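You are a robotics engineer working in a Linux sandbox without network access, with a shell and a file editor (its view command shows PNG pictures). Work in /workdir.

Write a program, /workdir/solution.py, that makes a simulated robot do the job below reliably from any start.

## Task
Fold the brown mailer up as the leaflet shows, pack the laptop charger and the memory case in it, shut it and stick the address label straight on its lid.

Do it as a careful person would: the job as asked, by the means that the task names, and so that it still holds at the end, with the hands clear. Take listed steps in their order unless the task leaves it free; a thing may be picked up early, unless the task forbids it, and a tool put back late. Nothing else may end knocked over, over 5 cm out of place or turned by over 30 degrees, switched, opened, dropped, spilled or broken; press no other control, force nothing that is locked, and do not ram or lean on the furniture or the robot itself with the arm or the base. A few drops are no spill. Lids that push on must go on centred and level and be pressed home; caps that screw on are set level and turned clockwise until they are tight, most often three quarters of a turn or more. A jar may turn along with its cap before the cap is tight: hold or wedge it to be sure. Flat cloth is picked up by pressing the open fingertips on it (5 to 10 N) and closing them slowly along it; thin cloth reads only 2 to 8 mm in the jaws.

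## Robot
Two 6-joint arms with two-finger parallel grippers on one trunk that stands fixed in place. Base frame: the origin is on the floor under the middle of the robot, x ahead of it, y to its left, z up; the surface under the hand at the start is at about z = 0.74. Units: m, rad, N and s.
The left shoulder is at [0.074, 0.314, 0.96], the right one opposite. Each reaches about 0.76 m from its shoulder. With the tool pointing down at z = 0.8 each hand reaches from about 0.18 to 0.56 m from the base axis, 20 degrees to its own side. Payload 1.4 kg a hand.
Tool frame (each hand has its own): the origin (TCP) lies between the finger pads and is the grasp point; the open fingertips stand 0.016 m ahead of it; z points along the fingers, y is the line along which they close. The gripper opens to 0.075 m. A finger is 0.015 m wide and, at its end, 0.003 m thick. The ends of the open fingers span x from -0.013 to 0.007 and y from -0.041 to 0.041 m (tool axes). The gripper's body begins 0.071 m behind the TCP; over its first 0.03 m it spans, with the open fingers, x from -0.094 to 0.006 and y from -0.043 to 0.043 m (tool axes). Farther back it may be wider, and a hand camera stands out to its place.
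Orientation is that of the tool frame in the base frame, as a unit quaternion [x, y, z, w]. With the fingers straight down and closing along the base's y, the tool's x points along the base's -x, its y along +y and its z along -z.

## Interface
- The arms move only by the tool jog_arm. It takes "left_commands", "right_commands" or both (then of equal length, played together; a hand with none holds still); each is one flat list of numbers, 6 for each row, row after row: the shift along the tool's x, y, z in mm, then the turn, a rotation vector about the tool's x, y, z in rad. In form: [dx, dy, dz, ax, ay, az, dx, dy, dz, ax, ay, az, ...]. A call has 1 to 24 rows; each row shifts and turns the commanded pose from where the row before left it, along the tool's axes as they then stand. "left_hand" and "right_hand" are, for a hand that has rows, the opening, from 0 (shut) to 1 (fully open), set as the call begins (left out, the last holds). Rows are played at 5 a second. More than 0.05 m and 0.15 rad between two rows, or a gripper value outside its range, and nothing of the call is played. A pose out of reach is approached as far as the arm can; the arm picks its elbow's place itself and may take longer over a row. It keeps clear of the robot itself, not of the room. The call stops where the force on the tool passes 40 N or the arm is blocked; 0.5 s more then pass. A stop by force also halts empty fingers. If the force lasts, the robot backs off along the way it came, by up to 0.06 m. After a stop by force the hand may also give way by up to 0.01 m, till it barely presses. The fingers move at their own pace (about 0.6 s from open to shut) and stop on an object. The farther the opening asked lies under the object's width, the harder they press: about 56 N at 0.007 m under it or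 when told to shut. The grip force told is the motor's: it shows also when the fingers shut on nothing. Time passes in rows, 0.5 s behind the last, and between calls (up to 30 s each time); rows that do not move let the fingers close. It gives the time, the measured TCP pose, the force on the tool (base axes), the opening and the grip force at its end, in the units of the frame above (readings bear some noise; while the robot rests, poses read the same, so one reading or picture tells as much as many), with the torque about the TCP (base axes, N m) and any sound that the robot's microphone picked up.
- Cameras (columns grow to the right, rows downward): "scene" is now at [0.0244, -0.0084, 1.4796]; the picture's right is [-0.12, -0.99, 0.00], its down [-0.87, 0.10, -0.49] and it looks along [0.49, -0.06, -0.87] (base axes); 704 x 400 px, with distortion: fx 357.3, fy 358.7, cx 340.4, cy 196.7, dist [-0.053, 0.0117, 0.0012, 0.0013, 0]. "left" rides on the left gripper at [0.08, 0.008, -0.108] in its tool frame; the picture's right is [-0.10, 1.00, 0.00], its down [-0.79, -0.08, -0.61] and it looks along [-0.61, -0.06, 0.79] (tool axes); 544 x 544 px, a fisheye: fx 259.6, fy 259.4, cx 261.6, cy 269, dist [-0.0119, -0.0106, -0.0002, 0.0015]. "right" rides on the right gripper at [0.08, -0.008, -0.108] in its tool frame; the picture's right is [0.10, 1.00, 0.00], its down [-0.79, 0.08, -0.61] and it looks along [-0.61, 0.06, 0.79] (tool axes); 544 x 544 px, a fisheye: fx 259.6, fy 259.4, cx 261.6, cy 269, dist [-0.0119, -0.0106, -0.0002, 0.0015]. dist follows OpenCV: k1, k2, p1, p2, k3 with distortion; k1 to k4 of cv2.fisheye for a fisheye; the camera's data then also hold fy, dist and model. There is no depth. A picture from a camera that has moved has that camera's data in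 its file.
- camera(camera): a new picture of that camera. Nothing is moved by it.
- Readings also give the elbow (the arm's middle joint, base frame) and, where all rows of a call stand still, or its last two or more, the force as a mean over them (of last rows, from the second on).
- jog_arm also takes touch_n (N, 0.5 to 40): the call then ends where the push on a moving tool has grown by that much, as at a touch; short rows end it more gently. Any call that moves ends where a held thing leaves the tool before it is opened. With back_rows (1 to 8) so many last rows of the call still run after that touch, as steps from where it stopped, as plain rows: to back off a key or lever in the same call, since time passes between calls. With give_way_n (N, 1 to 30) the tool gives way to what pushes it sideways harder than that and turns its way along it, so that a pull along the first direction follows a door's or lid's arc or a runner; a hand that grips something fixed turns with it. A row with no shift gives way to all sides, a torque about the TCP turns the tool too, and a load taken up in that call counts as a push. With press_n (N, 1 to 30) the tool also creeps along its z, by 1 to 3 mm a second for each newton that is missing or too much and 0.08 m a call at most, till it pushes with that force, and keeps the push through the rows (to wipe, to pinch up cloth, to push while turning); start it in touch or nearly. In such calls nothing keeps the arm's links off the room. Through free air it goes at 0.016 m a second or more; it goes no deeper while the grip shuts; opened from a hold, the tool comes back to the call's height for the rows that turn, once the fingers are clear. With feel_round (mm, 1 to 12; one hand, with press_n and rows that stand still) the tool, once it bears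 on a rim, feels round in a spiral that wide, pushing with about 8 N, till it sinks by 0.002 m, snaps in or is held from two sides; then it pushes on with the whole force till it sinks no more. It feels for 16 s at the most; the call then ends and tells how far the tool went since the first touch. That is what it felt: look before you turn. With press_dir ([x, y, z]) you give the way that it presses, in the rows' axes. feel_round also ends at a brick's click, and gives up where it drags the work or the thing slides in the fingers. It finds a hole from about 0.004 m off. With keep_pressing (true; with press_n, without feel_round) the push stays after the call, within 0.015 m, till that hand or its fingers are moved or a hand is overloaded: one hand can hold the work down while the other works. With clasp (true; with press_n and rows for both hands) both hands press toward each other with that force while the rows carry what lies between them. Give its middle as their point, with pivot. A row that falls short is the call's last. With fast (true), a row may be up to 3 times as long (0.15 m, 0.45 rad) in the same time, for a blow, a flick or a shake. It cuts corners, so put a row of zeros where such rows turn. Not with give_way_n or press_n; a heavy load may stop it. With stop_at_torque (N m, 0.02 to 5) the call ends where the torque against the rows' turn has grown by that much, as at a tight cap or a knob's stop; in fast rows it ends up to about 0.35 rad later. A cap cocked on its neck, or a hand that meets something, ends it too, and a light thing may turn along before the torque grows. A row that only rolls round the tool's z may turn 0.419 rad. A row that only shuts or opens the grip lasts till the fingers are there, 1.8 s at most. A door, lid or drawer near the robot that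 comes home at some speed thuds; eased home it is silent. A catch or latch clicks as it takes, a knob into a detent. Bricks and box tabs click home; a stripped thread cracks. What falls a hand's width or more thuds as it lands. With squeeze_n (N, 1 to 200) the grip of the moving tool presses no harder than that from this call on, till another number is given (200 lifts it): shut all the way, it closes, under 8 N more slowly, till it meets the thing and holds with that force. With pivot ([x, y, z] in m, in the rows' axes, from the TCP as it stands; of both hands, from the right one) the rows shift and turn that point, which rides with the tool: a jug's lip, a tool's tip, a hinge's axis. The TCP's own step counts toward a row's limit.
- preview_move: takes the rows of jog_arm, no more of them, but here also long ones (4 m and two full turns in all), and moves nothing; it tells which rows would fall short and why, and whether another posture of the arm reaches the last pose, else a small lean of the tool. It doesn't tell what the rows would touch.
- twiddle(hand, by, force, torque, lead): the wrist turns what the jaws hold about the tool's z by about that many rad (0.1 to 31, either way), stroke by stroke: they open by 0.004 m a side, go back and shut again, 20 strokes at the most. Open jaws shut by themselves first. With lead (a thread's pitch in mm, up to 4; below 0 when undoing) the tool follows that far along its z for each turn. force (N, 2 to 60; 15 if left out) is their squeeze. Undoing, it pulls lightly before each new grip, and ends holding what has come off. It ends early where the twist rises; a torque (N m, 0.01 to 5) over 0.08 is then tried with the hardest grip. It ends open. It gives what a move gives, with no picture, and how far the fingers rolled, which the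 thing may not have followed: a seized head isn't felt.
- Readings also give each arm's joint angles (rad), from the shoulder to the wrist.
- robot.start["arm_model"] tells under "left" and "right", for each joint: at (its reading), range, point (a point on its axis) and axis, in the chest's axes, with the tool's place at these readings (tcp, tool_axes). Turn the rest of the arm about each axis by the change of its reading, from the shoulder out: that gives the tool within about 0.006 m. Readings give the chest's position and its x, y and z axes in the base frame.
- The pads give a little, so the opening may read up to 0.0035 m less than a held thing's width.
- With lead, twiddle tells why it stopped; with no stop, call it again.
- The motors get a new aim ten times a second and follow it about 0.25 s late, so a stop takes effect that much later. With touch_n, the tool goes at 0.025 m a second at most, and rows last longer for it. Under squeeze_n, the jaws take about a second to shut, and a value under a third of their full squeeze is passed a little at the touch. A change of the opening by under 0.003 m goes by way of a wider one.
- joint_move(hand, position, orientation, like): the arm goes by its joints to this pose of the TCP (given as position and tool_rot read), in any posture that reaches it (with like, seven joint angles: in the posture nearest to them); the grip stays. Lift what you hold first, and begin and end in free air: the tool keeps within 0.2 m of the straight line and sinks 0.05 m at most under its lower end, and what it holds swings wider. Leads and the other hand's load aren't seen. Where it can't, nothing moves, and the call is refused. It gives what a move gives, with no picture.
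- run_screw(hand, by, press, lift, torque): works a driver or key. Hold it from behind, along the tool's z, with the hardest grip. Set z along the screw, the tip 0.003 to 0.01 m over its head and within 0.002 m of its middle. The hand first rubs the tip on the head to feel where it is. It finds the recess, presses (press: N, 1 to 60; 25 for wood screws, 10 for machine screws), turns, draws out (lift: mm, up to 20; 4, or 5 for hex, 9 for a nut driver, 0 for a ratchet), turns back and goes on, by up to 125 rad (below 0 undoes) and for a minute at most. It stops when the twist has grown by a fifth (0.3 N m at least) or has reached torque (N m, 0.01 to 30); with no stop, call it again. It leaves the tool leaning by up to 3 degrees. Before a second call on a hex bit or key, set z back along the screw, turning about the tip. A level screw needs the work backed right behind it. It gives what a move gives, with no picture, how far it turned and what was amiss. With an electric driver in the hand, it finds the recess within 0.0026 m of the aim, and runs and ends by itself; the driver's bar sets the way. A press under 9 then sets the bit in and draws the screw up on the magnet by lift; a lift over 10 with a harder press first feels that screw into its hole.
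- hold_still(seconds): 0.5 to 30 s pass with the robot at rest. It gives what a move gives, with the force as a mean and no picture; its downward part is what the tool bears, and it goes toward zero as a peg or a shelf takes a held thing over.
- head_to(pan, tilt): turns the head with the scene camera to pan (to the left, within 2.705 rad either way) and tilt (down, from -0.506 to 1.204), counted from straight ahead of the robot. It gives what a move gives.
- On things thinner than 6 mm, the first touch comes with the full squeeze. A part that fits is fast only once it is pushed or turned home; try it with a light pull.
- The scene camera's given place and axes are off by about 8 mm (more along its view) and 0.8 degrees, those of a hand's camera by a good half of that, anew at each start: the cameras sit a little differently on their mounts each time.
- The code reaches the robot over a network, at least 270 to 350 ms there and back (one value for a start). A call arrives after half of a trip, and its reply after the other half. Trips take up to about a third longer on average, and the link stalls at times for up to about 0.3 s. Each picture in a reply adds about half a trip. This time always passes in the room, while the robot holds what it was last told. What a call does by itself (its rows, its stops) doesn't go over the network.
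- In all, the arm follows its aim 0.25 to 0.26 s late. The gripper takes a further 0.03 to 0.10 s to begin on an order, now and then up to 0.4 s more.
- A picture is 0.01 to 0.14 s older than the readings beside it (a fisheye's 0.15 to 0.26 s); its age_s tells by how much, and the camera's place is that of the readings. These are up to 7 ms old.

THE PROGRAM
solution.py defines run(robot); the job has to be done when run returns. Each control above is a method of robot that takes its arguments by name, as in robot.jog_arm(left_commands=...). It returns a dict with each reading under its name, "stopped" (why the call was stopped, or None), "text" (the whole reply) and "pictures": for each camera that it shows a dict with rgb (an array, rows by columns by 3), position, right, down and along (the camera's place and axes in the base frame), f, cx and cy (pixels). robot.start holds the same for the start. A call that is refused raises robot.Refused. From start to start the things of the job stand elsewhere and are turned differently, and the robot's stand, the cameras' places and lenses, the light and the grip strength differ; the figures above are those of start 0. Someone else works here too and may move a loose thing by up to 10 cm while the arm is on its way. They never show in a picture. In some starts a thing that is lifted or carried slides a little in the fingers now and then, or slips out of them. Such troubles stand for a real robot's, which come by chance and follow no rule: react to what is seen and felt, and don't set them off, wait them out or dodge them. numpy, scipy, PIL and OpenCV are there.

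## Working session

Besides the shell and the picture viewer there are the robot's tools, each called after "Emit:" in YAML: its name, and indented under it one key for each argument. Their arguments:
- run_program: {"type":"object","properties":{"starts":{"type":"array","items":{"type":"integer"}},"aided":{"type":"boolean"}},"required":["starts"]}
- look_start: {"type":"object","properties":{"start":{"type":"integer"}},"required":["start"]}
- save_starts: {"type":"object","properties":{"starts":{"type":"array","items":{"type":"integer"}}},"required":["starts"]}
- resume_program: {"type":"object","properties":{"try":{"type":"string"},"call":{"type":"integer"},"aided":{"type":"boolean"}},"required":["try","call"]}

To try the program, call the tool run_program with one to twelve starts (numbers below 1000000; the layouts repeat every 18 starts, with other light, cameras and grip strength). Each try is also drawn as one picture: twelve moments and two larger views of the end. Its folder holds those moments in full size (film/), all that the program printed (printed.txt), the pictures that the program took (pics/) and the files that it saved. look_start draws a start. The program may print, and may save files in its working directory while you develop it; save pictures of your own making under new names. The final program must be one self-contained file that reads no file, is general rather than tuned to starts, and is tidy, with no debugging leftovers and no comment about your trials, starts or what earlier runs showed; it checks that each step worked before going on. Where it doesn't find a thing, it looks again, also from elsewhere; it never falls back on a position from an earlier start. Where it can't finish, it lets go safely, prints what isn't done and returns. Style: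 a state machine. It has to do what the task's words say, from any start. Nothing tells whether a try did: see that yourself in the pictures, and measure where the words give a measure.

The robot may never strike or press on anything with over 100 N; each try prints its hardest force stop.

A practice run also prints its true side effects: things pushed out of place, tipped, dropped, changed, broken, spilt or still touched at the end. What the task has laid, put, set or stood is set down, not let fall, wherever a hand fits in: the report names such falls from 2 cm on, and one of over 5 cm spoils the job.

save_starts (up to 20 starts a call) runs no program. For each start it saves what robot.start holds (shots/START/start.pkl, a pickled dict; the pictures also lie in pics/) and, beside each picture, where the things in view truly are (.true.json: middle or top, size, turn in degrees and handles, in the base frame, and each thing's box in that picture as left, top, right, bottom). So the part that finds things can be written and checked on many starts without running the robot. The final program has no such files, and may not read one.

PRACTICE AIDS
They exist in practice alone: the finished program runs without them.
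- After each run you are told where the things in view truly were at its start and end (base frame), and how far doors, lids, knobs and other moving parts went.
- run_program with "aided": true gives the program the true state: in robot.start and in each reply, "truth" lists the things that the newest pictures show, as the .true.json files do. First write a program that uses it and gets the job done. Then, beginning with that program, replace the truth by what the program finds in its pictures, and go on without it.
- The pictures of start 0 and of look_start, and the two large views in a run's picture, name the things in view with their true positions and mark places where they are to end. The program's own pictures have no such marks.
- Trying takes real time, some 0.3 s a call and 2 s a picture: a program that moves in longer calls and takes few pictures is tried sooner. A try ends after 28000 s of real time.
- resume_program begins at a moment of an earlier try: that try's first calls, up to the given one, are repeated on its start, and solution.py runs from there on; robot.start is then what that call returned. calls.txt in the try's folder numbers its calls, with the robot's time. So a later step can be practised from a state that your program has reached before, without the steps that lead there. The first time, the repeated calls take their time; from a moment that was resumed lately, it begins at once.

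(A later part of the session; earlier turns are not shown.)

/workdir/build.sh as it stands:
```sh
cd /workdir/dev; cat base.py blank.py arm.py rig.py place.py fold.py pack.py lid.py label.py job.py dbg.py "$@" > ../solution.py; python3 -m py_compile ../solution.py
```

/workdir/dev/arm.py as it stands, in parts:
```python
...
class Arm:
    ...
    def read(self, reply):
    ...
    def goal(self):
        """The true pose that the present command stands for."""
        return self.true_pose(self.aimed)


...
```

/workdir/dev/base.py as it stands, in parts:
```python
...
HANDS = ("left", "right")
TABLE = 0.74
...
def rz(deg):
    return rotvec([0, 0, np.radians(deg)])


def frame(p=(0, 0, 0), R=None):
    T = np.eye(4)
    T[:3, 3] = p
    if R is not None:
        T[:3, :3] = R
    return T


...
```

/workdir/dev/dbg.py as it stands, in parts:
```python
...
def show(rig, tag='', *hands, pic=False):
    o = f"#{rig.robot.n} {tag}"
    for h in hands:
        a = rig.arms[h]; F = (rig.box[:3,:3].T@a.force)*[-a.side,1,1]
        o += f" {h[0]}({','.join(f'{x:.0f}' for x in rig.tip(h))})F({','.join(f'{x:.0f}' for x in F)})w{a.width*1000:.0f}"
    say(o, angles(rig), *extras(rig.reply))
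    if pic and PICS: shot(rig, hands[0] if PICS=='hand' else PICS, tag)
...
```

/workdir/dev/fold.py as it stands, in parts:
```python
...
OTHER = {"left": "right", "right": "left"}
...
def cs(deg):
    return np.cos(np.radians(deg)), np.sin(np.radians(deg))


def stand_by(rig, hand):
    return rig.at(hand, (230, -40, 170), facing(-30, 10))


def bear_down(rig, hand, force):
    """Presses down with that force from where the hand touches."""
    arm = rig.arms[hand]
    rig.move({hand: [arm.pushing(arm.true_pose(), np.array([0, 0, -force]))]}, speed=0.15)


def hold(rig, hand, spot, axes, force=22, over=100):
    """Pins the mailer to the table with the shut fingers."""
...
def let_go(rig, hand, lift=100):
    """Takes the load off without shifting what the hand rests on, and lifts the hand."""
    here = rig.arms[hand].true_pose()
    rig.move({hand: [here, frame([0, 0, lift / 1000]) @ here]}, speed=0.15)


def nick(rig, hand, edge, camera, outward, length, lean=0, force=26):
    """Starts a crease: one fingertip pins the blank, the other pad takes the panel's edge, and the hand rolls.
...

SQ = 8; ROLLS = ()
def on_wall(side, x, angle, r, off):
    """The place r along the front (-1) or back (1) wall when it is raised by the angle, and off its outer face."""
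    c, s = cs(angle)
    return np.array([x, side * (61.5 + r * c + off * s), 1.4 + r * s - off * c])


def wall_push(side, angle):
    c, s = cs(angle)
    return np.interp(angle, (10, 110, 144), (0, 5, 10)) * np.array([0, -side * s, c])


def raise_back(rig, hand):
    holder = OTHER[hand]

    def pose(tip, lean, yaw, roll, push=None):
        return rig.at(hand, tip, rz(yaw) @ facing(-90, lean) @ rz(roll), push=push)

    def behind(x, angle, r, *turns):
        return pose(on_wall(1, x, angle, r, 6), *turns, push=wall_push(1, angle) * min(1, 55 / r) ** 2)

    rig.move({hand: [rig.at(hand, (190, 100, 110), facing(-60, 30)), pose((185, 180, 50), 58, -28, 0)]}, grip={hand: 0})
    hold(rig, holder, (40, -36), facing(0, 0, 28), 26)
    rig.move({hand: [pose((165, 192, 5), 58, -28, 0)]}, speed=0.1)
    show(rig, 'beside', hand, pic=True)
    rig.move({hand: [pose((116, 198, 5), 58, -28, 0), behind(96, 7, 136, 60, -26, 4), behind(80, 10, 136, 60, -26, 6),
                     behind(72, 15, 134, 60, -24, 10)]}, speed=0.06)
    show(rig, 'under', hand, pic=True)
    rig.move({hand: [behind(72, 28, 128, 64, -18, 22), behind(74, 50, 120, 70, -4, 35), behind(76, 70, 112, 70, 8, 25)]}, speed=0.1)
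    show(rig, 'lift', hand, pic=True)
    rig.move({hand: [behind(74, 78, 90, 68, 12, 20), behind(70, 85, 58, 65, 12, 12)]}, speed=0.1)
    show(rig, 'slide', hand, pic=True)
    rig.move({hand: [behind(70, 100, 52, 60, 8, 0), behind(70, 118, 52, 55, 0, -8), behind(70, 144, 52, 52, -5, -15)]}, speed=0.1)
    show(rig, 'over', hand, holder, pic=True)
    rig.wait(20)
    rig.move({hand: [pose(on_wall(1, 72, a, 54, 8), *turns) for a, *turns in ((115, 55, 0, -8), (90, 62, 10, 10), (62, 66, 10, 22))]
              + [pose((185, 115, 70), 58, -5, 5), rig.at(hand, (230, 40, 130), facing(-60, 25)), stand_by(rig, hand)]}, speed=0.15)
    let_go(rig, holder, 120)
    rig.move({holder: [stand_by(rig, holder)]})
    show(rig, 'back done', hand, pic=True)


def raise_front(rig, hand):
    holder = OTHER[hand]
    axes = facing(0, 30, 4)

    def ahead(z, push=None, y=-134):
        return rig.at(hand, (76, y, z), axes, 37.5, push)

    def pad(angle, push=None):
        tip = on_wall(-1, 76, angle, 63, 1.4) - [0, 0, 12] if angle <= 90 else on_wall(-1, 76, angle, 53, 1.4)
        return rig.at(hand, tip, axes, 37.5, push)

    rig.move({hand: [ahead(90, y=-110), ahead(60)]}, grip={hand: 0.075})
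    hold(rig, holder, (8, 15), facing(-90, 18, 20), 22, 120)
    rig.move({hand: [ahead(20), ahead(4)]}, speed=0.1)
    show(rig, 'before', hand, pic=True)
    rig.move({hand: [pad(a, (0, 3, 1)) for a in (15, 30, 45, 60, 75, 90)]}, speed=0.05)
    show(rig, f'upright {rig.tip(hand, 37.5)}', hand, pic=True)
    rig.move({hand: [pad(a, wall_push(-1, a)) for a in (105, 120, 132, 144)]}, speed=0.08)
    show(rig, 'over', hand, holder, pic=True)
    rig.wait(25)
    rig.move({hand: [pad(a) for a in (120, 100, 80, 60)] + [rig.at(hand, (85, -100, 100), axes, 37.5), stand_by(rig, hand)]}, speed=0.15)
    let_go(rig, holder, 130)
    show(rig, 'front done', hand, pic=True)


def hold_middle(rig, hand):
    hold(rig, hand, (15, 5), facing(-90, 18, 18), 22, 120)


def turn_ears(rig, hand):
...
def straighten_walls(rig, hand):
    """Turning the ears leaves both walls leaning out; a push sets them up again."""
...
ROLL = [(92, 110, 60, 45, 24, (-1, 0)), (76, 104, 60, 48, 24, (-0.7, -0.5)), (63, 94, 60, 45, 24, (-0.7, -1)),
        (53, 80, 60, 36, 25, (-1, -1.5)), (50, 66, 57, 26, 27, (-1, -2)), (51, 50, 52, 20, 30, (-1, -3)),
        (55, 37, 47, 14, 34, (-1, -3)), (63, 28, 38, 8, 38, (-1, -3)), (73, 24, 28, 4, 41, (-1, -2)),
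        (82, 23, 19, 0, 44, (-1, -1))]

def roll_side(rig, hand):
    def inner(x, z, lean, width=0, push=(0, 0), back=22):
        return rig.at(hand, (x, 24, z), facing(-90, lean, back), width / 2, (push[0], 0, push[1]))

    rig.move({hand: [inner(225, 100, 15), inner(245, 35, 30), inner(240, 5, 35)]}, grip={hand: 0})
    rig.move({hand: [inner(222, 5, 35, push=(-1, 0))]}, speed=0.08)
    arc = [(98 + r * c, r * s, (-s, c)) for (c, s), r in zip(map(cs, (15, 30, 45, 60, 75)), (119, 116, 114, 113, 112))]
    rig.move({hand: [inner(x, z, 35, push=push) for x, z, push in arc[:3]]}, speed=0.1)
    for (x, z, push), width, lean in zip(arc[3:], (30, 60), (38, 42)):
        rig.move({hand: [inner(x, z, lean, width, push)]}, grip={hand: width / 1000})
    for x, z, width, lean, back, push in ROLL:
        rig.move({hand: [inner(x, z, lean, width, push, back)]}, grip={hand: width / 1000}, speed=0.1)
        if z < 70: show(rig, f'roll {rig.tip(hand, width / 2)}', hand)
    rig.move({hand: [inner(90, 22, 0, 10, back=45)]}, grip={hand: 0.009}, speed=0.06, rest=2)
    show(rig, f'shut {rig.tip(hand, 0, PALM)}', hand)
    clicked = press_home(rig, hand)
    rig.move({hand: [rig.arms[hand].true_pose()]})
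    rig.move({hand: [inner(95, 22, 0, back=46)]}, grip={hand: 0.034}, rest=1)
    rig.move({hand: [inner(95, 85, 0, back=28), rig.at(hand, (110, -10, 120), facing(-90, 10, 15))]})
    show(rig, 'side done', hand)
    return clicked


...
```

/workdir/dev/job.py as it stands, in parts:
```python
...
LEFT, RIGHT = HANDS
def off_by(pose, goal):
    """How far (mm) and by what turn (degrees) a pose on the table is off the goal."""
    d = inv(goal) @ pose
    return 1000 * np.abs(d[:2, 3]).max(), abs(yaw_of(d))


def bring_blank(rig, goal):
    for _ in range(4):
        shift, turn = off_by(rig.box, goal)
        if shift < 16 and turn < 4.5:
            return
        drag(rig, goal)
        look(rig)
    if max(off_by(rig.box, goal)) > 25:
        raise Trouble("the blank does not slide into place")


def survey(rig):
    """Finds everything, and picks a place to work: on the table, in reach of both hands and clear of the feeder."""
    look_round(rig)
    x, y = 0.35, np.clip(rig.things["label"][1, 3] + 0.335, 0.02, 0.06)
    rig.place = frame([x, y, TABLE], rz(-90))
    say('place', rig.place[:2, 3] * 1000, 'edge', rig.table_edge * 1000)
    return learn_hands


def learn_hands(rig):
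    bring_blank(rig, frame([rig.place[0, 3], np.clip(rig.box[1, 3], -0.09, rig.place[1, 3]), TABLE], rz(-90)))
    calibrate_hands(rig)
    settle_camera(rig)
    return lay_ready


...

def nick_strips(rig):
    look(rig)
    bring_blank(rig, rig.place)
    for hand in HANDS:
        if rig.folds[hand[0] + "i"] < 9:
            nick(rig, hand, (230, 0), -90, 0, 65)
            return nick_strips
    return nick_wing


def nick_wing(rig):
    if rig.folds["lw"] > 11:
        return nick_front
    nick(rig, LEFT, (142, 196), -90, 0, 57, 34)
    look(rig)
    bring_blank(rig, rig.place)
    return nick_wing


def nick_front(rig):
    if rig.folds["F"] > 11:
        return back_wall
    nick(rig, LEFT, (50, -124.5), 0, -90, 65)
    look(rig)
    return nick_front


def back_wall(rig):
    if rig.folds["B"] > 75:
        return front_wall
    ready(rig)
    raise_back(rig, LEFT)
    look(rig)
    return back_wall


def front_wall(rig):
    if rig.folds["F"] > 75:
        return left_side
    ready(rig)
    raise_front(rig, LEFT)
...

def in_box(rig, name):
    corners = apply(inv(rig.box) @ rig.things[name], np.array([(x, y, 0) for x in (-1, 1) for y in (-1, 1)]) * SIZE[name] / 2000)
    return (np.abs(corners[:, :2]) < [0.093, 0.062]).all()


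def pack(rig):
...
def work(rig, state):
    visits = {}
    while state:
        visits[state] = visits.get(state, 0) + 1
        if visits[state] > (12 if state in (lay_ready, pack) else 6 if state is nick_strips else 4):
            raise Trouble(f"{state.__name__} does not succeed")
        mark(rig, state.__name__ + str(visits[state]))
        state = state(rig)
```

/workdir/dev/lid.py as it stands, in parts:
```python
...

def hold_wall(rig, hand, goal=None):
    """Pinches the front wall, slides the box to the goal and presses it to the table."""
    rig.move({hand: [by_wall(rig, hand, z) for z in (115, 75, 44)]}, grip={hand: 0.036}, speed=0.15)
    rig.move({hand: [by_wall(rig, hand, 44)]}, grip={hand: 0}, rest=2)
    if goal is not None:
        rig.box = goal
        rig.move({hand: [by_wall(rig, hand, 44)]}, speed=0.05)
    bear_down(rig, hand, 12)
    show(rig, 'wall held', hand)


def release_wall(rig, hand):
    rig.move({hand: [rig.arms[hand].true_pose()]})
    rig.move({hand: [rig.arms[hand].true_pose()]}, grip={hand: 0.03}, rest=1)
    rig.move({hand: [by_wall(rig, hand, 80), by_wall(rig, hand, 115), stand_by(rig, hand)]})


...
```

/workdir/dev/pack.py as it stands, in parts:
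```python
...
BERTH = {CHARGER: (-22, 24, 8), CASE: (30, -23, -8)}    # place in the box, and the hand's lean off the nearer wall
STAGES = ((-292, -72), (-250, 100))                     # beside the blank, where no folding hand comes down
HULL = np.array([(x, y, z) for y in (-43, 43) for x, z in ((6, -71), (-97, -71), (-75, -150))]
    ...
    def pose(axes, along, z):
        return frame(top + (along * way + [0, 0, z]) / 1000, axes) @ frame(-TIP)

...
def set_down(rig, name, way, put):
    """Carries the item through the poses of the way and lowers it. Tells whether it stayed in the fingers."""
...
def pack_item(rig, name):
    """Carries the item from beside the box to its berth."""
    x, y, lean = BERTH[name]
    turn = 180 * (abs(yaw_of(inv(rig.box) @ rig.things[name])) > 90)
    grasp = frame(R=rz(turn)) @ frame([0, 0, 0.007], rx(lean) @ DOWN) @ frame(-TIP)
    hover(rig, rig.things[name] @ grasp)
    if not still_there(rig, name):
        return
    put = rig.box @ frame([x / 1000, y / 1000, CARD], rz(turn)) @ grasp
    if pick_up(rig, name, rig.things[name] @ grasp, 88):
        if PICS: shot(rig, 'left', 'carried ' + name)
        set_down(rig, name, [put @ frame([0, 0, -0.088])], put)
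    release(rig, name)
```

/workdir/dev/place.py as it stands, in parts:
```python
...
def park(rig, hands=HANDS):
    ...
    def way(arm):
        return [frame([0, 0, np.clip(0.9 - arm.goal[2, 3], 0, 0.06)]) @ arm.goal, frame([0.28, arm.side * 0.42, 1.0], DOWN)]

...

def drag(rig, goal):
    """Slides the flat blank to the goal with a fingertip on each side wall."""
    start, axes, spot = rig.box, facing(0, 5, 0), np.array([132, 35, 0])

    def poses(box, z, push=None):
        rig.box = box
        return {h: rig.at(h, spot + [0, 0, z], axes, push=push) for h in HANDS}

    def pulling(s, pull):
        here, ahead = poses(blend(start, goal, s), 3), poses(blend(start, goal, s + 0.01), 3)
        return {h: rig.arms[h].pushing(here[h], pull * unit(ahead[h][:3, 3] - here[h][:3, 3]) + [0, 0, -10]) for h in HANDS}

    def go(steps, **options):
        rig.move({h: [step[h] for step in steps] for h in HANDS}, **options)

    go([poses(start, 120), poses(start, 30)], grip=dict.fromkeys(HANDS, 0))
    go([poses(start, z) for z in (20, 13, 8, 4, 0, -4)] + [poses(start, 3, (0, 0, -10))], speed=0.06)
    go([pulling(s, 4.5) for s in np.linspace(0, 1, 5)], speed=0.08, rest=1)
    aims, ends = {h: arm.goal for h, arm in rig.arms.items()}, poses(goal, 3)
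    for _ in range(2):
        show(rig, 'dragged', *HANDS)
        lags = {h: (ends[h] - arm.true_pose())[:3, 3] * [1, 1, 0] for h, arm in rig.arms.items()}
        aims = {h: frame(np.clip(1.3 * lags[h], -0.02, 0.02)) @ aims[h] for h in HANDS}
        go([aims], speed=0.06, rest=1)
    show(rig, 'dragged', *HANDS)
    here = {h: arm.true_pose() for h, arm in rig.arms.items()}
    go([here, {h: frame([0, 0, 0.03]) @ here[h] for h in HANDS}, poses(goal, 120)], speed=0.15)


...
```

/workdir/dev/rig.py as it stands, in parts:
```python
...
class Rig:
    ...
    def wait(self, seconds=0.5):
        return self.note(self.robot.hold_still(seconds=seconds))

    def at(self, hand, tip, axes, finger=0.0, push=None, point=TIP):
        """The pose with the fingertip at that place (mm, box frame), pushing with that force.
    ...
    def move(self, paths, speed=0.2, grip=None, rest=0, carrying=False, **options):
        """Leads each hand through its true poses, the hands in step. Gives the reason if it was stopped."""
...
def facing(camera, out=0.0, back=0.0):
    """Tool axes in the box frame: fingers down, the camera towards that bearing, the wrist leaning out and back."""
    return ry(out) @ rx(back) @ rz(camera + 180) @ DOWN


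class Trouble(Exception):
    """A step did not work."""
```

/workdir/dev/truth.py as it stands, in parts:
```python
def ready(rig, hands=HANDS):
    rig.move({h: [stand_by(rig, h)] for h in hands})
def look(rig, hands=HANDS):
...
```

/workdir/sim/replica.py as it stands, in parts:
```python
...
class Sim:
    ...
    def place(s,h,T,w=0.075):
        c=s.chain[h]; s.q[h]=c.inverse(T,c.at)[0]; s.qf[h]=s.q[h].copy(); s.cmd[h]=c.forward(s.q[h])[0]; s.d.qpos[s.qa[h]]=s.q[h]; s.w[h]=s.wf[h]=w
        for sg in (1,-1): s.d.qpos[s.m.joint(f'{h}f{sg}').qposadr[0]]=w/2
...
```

```bash
cd /workdir && python3 - <<'E'
def sub(path, *pairs):
    s=open(path).read()
    for a,b in pairs:
        assert s.count(a)==1,(path,a,s.count(a)); s=s.replace(a,b)
    open(path,'w').write(s)
s=open('dev/fold.py').read()
a=s.index("def raise_front"); b=s.index("def hold_middle")
s=s[:a]+'''def raise_front(rig, hand, start):
    """The pad of the outer finger takes the wall's edge up by friction, then bends the wall far over."""
    holder = OTHER[hand]
    axes = facing(0, 30, 4)

    def ahead(z, y=-134):
        return rig.at(hand, (76, y, z), axes, 37.5)

    def pad(angle, push=None, width=75):
        tip = on_wall(-1, 76, angle, 63, 1.4) - [0, 0, 12] if angle <= 90 else on_wall(-1, 76, angle, 53, 1.4)
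        return rig.at(hand, np.maximum(tip, [0, -200, 4]), axes, width / 2, push)

    def lifting(angle):
        return pad(angle, (0, np.interp(angle, (15, 50, 90), (7.5, 6, 3)), np.interp(angle, (15, 50, 90), (2, 2, 0))))

    low = max(4, 63 * cs(start)[1] - 12)
    rig.move({hand: [ahead(100, -110), ahead(70)]}, grip={hand: 0.075})
    hold(rig, holder, (8, 15), facing(-90, 18, 20), 24, 120)
    rig.move({hand: [ahead(low + 16), ahead(low)]}, speed=0.1)
    rig.move({hand: [pad(start), pad(start, (0, 7.5, 0))]}, speed=0.05, rest=1)
    show(rig, f'before {rig.tip(hand, 37.5)}', hand, pic=True)
    rig.move({hand: [lifting(a) for a in np.linspace(start, 90, 7)]}, speed=0.05)
    show(rig, f'upright {rig.tip(hand, 37.5)}', hand, pic=True)
    rig.move({hand: [pad(100, wall_push(-1, 100), 54)]}, grip={hand: 0.054}, speed=0.08)
    rig.move({hand: [pad(a, wall_push(-1, a), 54) for a in (110, 120, 132, 144)]}, speed=0.08)
    show(rig, 'over', hand, holder, pic=True)
    rig.wait(25)
    show(rig, 'dwelt', hand, pic=True)
    rig.move({hand: [pad(a, width=54) for a in (120, 100, 85, 70)] + [rig.at(hand, (85, -95, 100), axes, 27), stand_by(rig, hand)]}, speed=0.15)
    let_go(rig, holder, 130)
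    show(rig, 'front done', hand, pic=True)


'''+s[b:]
open('dev/fold.py','w').write(s)
sub('dev/fold.py',
("""    rig.wait(20)
    rig.move({hand: [pose(on_wall(1, 72, a, 54, 8), *turns) for a, *turns in ((115, 55, 0, -8), (90, 62, 10, 10), (62, 66, 10, 22))]
              + [pose""","""    rig.wait(20)
    show(rig, 'dwelt', hand)
    rig.move({hand: [pose(on_wall(1, 72, a, 54, 8), *turns) for a, *turns in ((115, 55, 0, -8), (90, 62, 10, 10), (62, 66, 10, 22))]}, speed=0.15)
    show(rig, 'eased', hand)
    rig.move({hand: [pose"""),
("def roll_side(rig, hand):","def roll_side(rig, hand, curled):"),
("""    rig.move({hand: [inner(225, 100, 15), inner(245, 35, 30), inner(240, 5, 35)]}, grip={hand: 0})
    rig.move({hand: [inner(222, 5, 35, push=(-1, 0))]}, speed=0.08)
    arc = [(98 + r * c, r * s, (-s, c)) for (c, s), r in zip(map(cs, (15, 30, 45, 60, 75)), (119, 116, 114, 113, 112))]
    rig.move({hand: [inner(x, z, 35, push=push) for x, z, push in arc[:3]]}, speed=0.1)
    for (x, z, push), width, lean in zip(arc[3:], (30, 60), (38, 42)):
        rig.move({hand: [inner(x, z, lean, width, push)]}, grip={hand: width / 1000})
    for x, z, width, lean, back, push in ROLL:
""","""    if curled:
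        rig.move({hand: [inner(150, 140, 40, 60), inner(135, 92, 45, 60)]}, grip={hand: 0.06})
    else:
        rig.move({hand: [inner(225, 100, 15), inner(245, 35, 30), inner(240, 4, 35)]}, grip={hand: 0})
        rig.move({hand: [inner(218, 4, 35, push=(-1.5, 0))]}, speed=0.08)
        show(rig, 'under', hand)
        arc = [(98 + r * c, r * s, (-s, c)) for (c, s), r in zip(map(cs, (15, 30, 45, 60, 75)), (116, 114, 113, 113, 112))]
        rig.move({hand: [inner(x, z, 35, push=push) for x, z, push in arc[:3]]}, speed=0.1)
        show(rig, 'arc', hand)
        for (x, z, push), width, lean in zip(arc[3:], (30, 60), (38, 42)):
            rig.move({hand: [inner(x, z, lean, width, push)]}, grip={hand: width / 1000})
    for x, z, width, lean, back, push in ROLL[2 * curled:]:
"""),
("if z < 70: show","if 30 < z < 70: show"),
("SQ = 8; ROLLS = ()\n",""))
sub('dev/place.py',
("return [frame([0, 0, np.clip(0.9 - arm.goal[2, 3], 0, 0.06)]) @ arm.goal,","return [frame([np.clip(0.25 - arm.goal[0, 3], 0, 0.04), 0, np.clip(0.9 - arm.goal[2, 3], 0, 0.06)]) @ arm.goal,"),
("def drag(rig, goal):","def drag(rig, goal, y=35):"),
("np.array([132, 35, 0])","np.array([132, y, 0])"))
sub('dev/pack.py',
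("set_down(rig, name, [put @ frame([0, 0, -0.088])], put)","""above = put @ frame([0, 0, -0.088])
        beside = frame(rig.box[:3, :3] @ [-0.23, -0.01, 0]) @ above
        set_down(rig, name, [beside, frame(rig.box[:3, :3] @ [0, -0.01, 0]) @ above, above], put)"""),
("(-250, 100))","(-256, 100))"))
sub('dev/lid.py',
('''def hold_wall(rig, hand, goal=None):
    """Pinches the front wall, slides the box to the goal and presses it to the table."""''','''def hold_wall(rig, hand, goal=None, force=12):
    """Pinches the front wall, slides the box to the goal and presses it to the table."""'''),
("bear_down(rig, hand, 12)","bear_down(rig, hand, force)"))
s=open('dev/job.py').read()
a=s.index("def bring_blank"); b=s.index("def survey")
s=s[:a]+'''def bring(rig, goal, shift=12, turn=4):
    """Slides the mailer to the goal, unless it is there within so many mm and degrees."""
    for _ in range(4):
        if (np.array(off_by(rig.box, goal)) < (shift, turn)).all():
            return
        if rig.folds["F"] > 70:
            ready(rig, [LEFT])
            hold_wall(rig, LEFT, goal, 0)
            release_wall(rig, LEFT)
        else:
            drag(rig, goal, 35 if rig.folds["B"] < 20 else -5)
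        look(rig)
    if max(off_by(rig.box, goal)) > 25:
        raise Trouble("the mailer does not slide into place")


'''+s[b:]
a=s.index("def nick_strips"); b=s.index("def in_box")
s=s[:a]+'''def nick_strips(rig):
    look(rig)
    bring(rig, rig.place)
    for hand in HANDS:
        if rig.folds[hand[0] + "i"] < 9:
            nick(rig, hand, (230, 0), -90, 0, 65)
            return nick_strips
    return nick_wing


def nick_wing(rig):
    if rig.folds["lw"] > 11:
        return nick_front
    bring(rig, rig.place)
    nick(rig, LEFT, (142, 196), -90, 0, 57, 34)
    look(rig)
    return nick_wing


def nick_front(rig):
    if rig.folds["F"] > 10:
        return back_wall
    bring(rig, rig.place)
    nick(rig, LEFT, (55, -124.5), 0, -90, 65, 14, 24)
    look(rig)
    return nick_front


def back_wall(rig):
    if rig.folds["B"] > 66:
        return front_wall
    bring(rig, rig.place, 14, 5)
    ready(rig)
    raise_back(rig, LEFT)
    look(rig)
    return back_wall


def front_wall(rig):
    if rig.folds["F"] > 75:
        return ears
    bring(rig, rig.place, 20, 8)
    before = rig.folds["F"]
    ready(rig)
    raise_front(rig, LEFT, before)
    look(rig)
    if rig.folds["F"] < min(25, before + 5):
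        nick(rig, LEFT, (55, -124.5), 0, -90, 65, 14, 24)
        look(rig)
    return front_wall


def open_side(rig):
    """The hand whose side wall is to be folded next."""
    return next((h for h in HANDS if rig.folds[h[0] + "o"] < 82 or rig.folds[h[0] + "t"] < 65), None)


def ears(rig):
    hand = open_side(rig)
    if hand is None:
        return pack
    if min(rig.folds[hand[0] + "fe"], rig.folds[hand[0] + "be"]) > 65:
        return side_wall
    bring(rig, rig.place, 20, 7)
    ready(rig)
    hold_middle(rig, OTHER[hand])
    turn_ears(rig, hand)
    if hand == LEFT:
        straighten_walls(rig, hand)
    let_go(rig, OTHER[hand], 130)
    look(rig)
    return ears


def side_wall(rig):
    hand = open_side(rig)
    bring(rig, rig.place, 20, 7)
    ready(rig)
    hold_middle(rig, OTHER[hand])
    roll_side(rig, hand, rig.folds[hand[0] + "i"] > 45)
    let_go(rig, OTHER[hand], 130)
    look(rig)
    return ears


'''+s[b:]
s=s.replace("bring_blank(rig, frame([rig.place[0, 3], np.clip(rig.box[1, 3], -0.09, rig.place[1, 3]), TABLE], rz(-90)))","bring(rig, frame([rig.place[0, 3], np.clip(rig.box[1, 3], -0.09, rig.place[1, 3]), TABLE], rz(-90)), 20, 6)")
s=s.replace("x, y = 0.35, np","x, y = 0.357, np")
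s=s.replace("12 if state in (lay_ready, pack) else","12 if state in (lay_ready, pack, ears) else 6 if state is side_wall else")
open('dev/job.py','w').write(s)
E
grep -n "bring_blank" dev/*.py | grep -v exp; ./build.sh truth.py all.py
```

```text
(no output)
```

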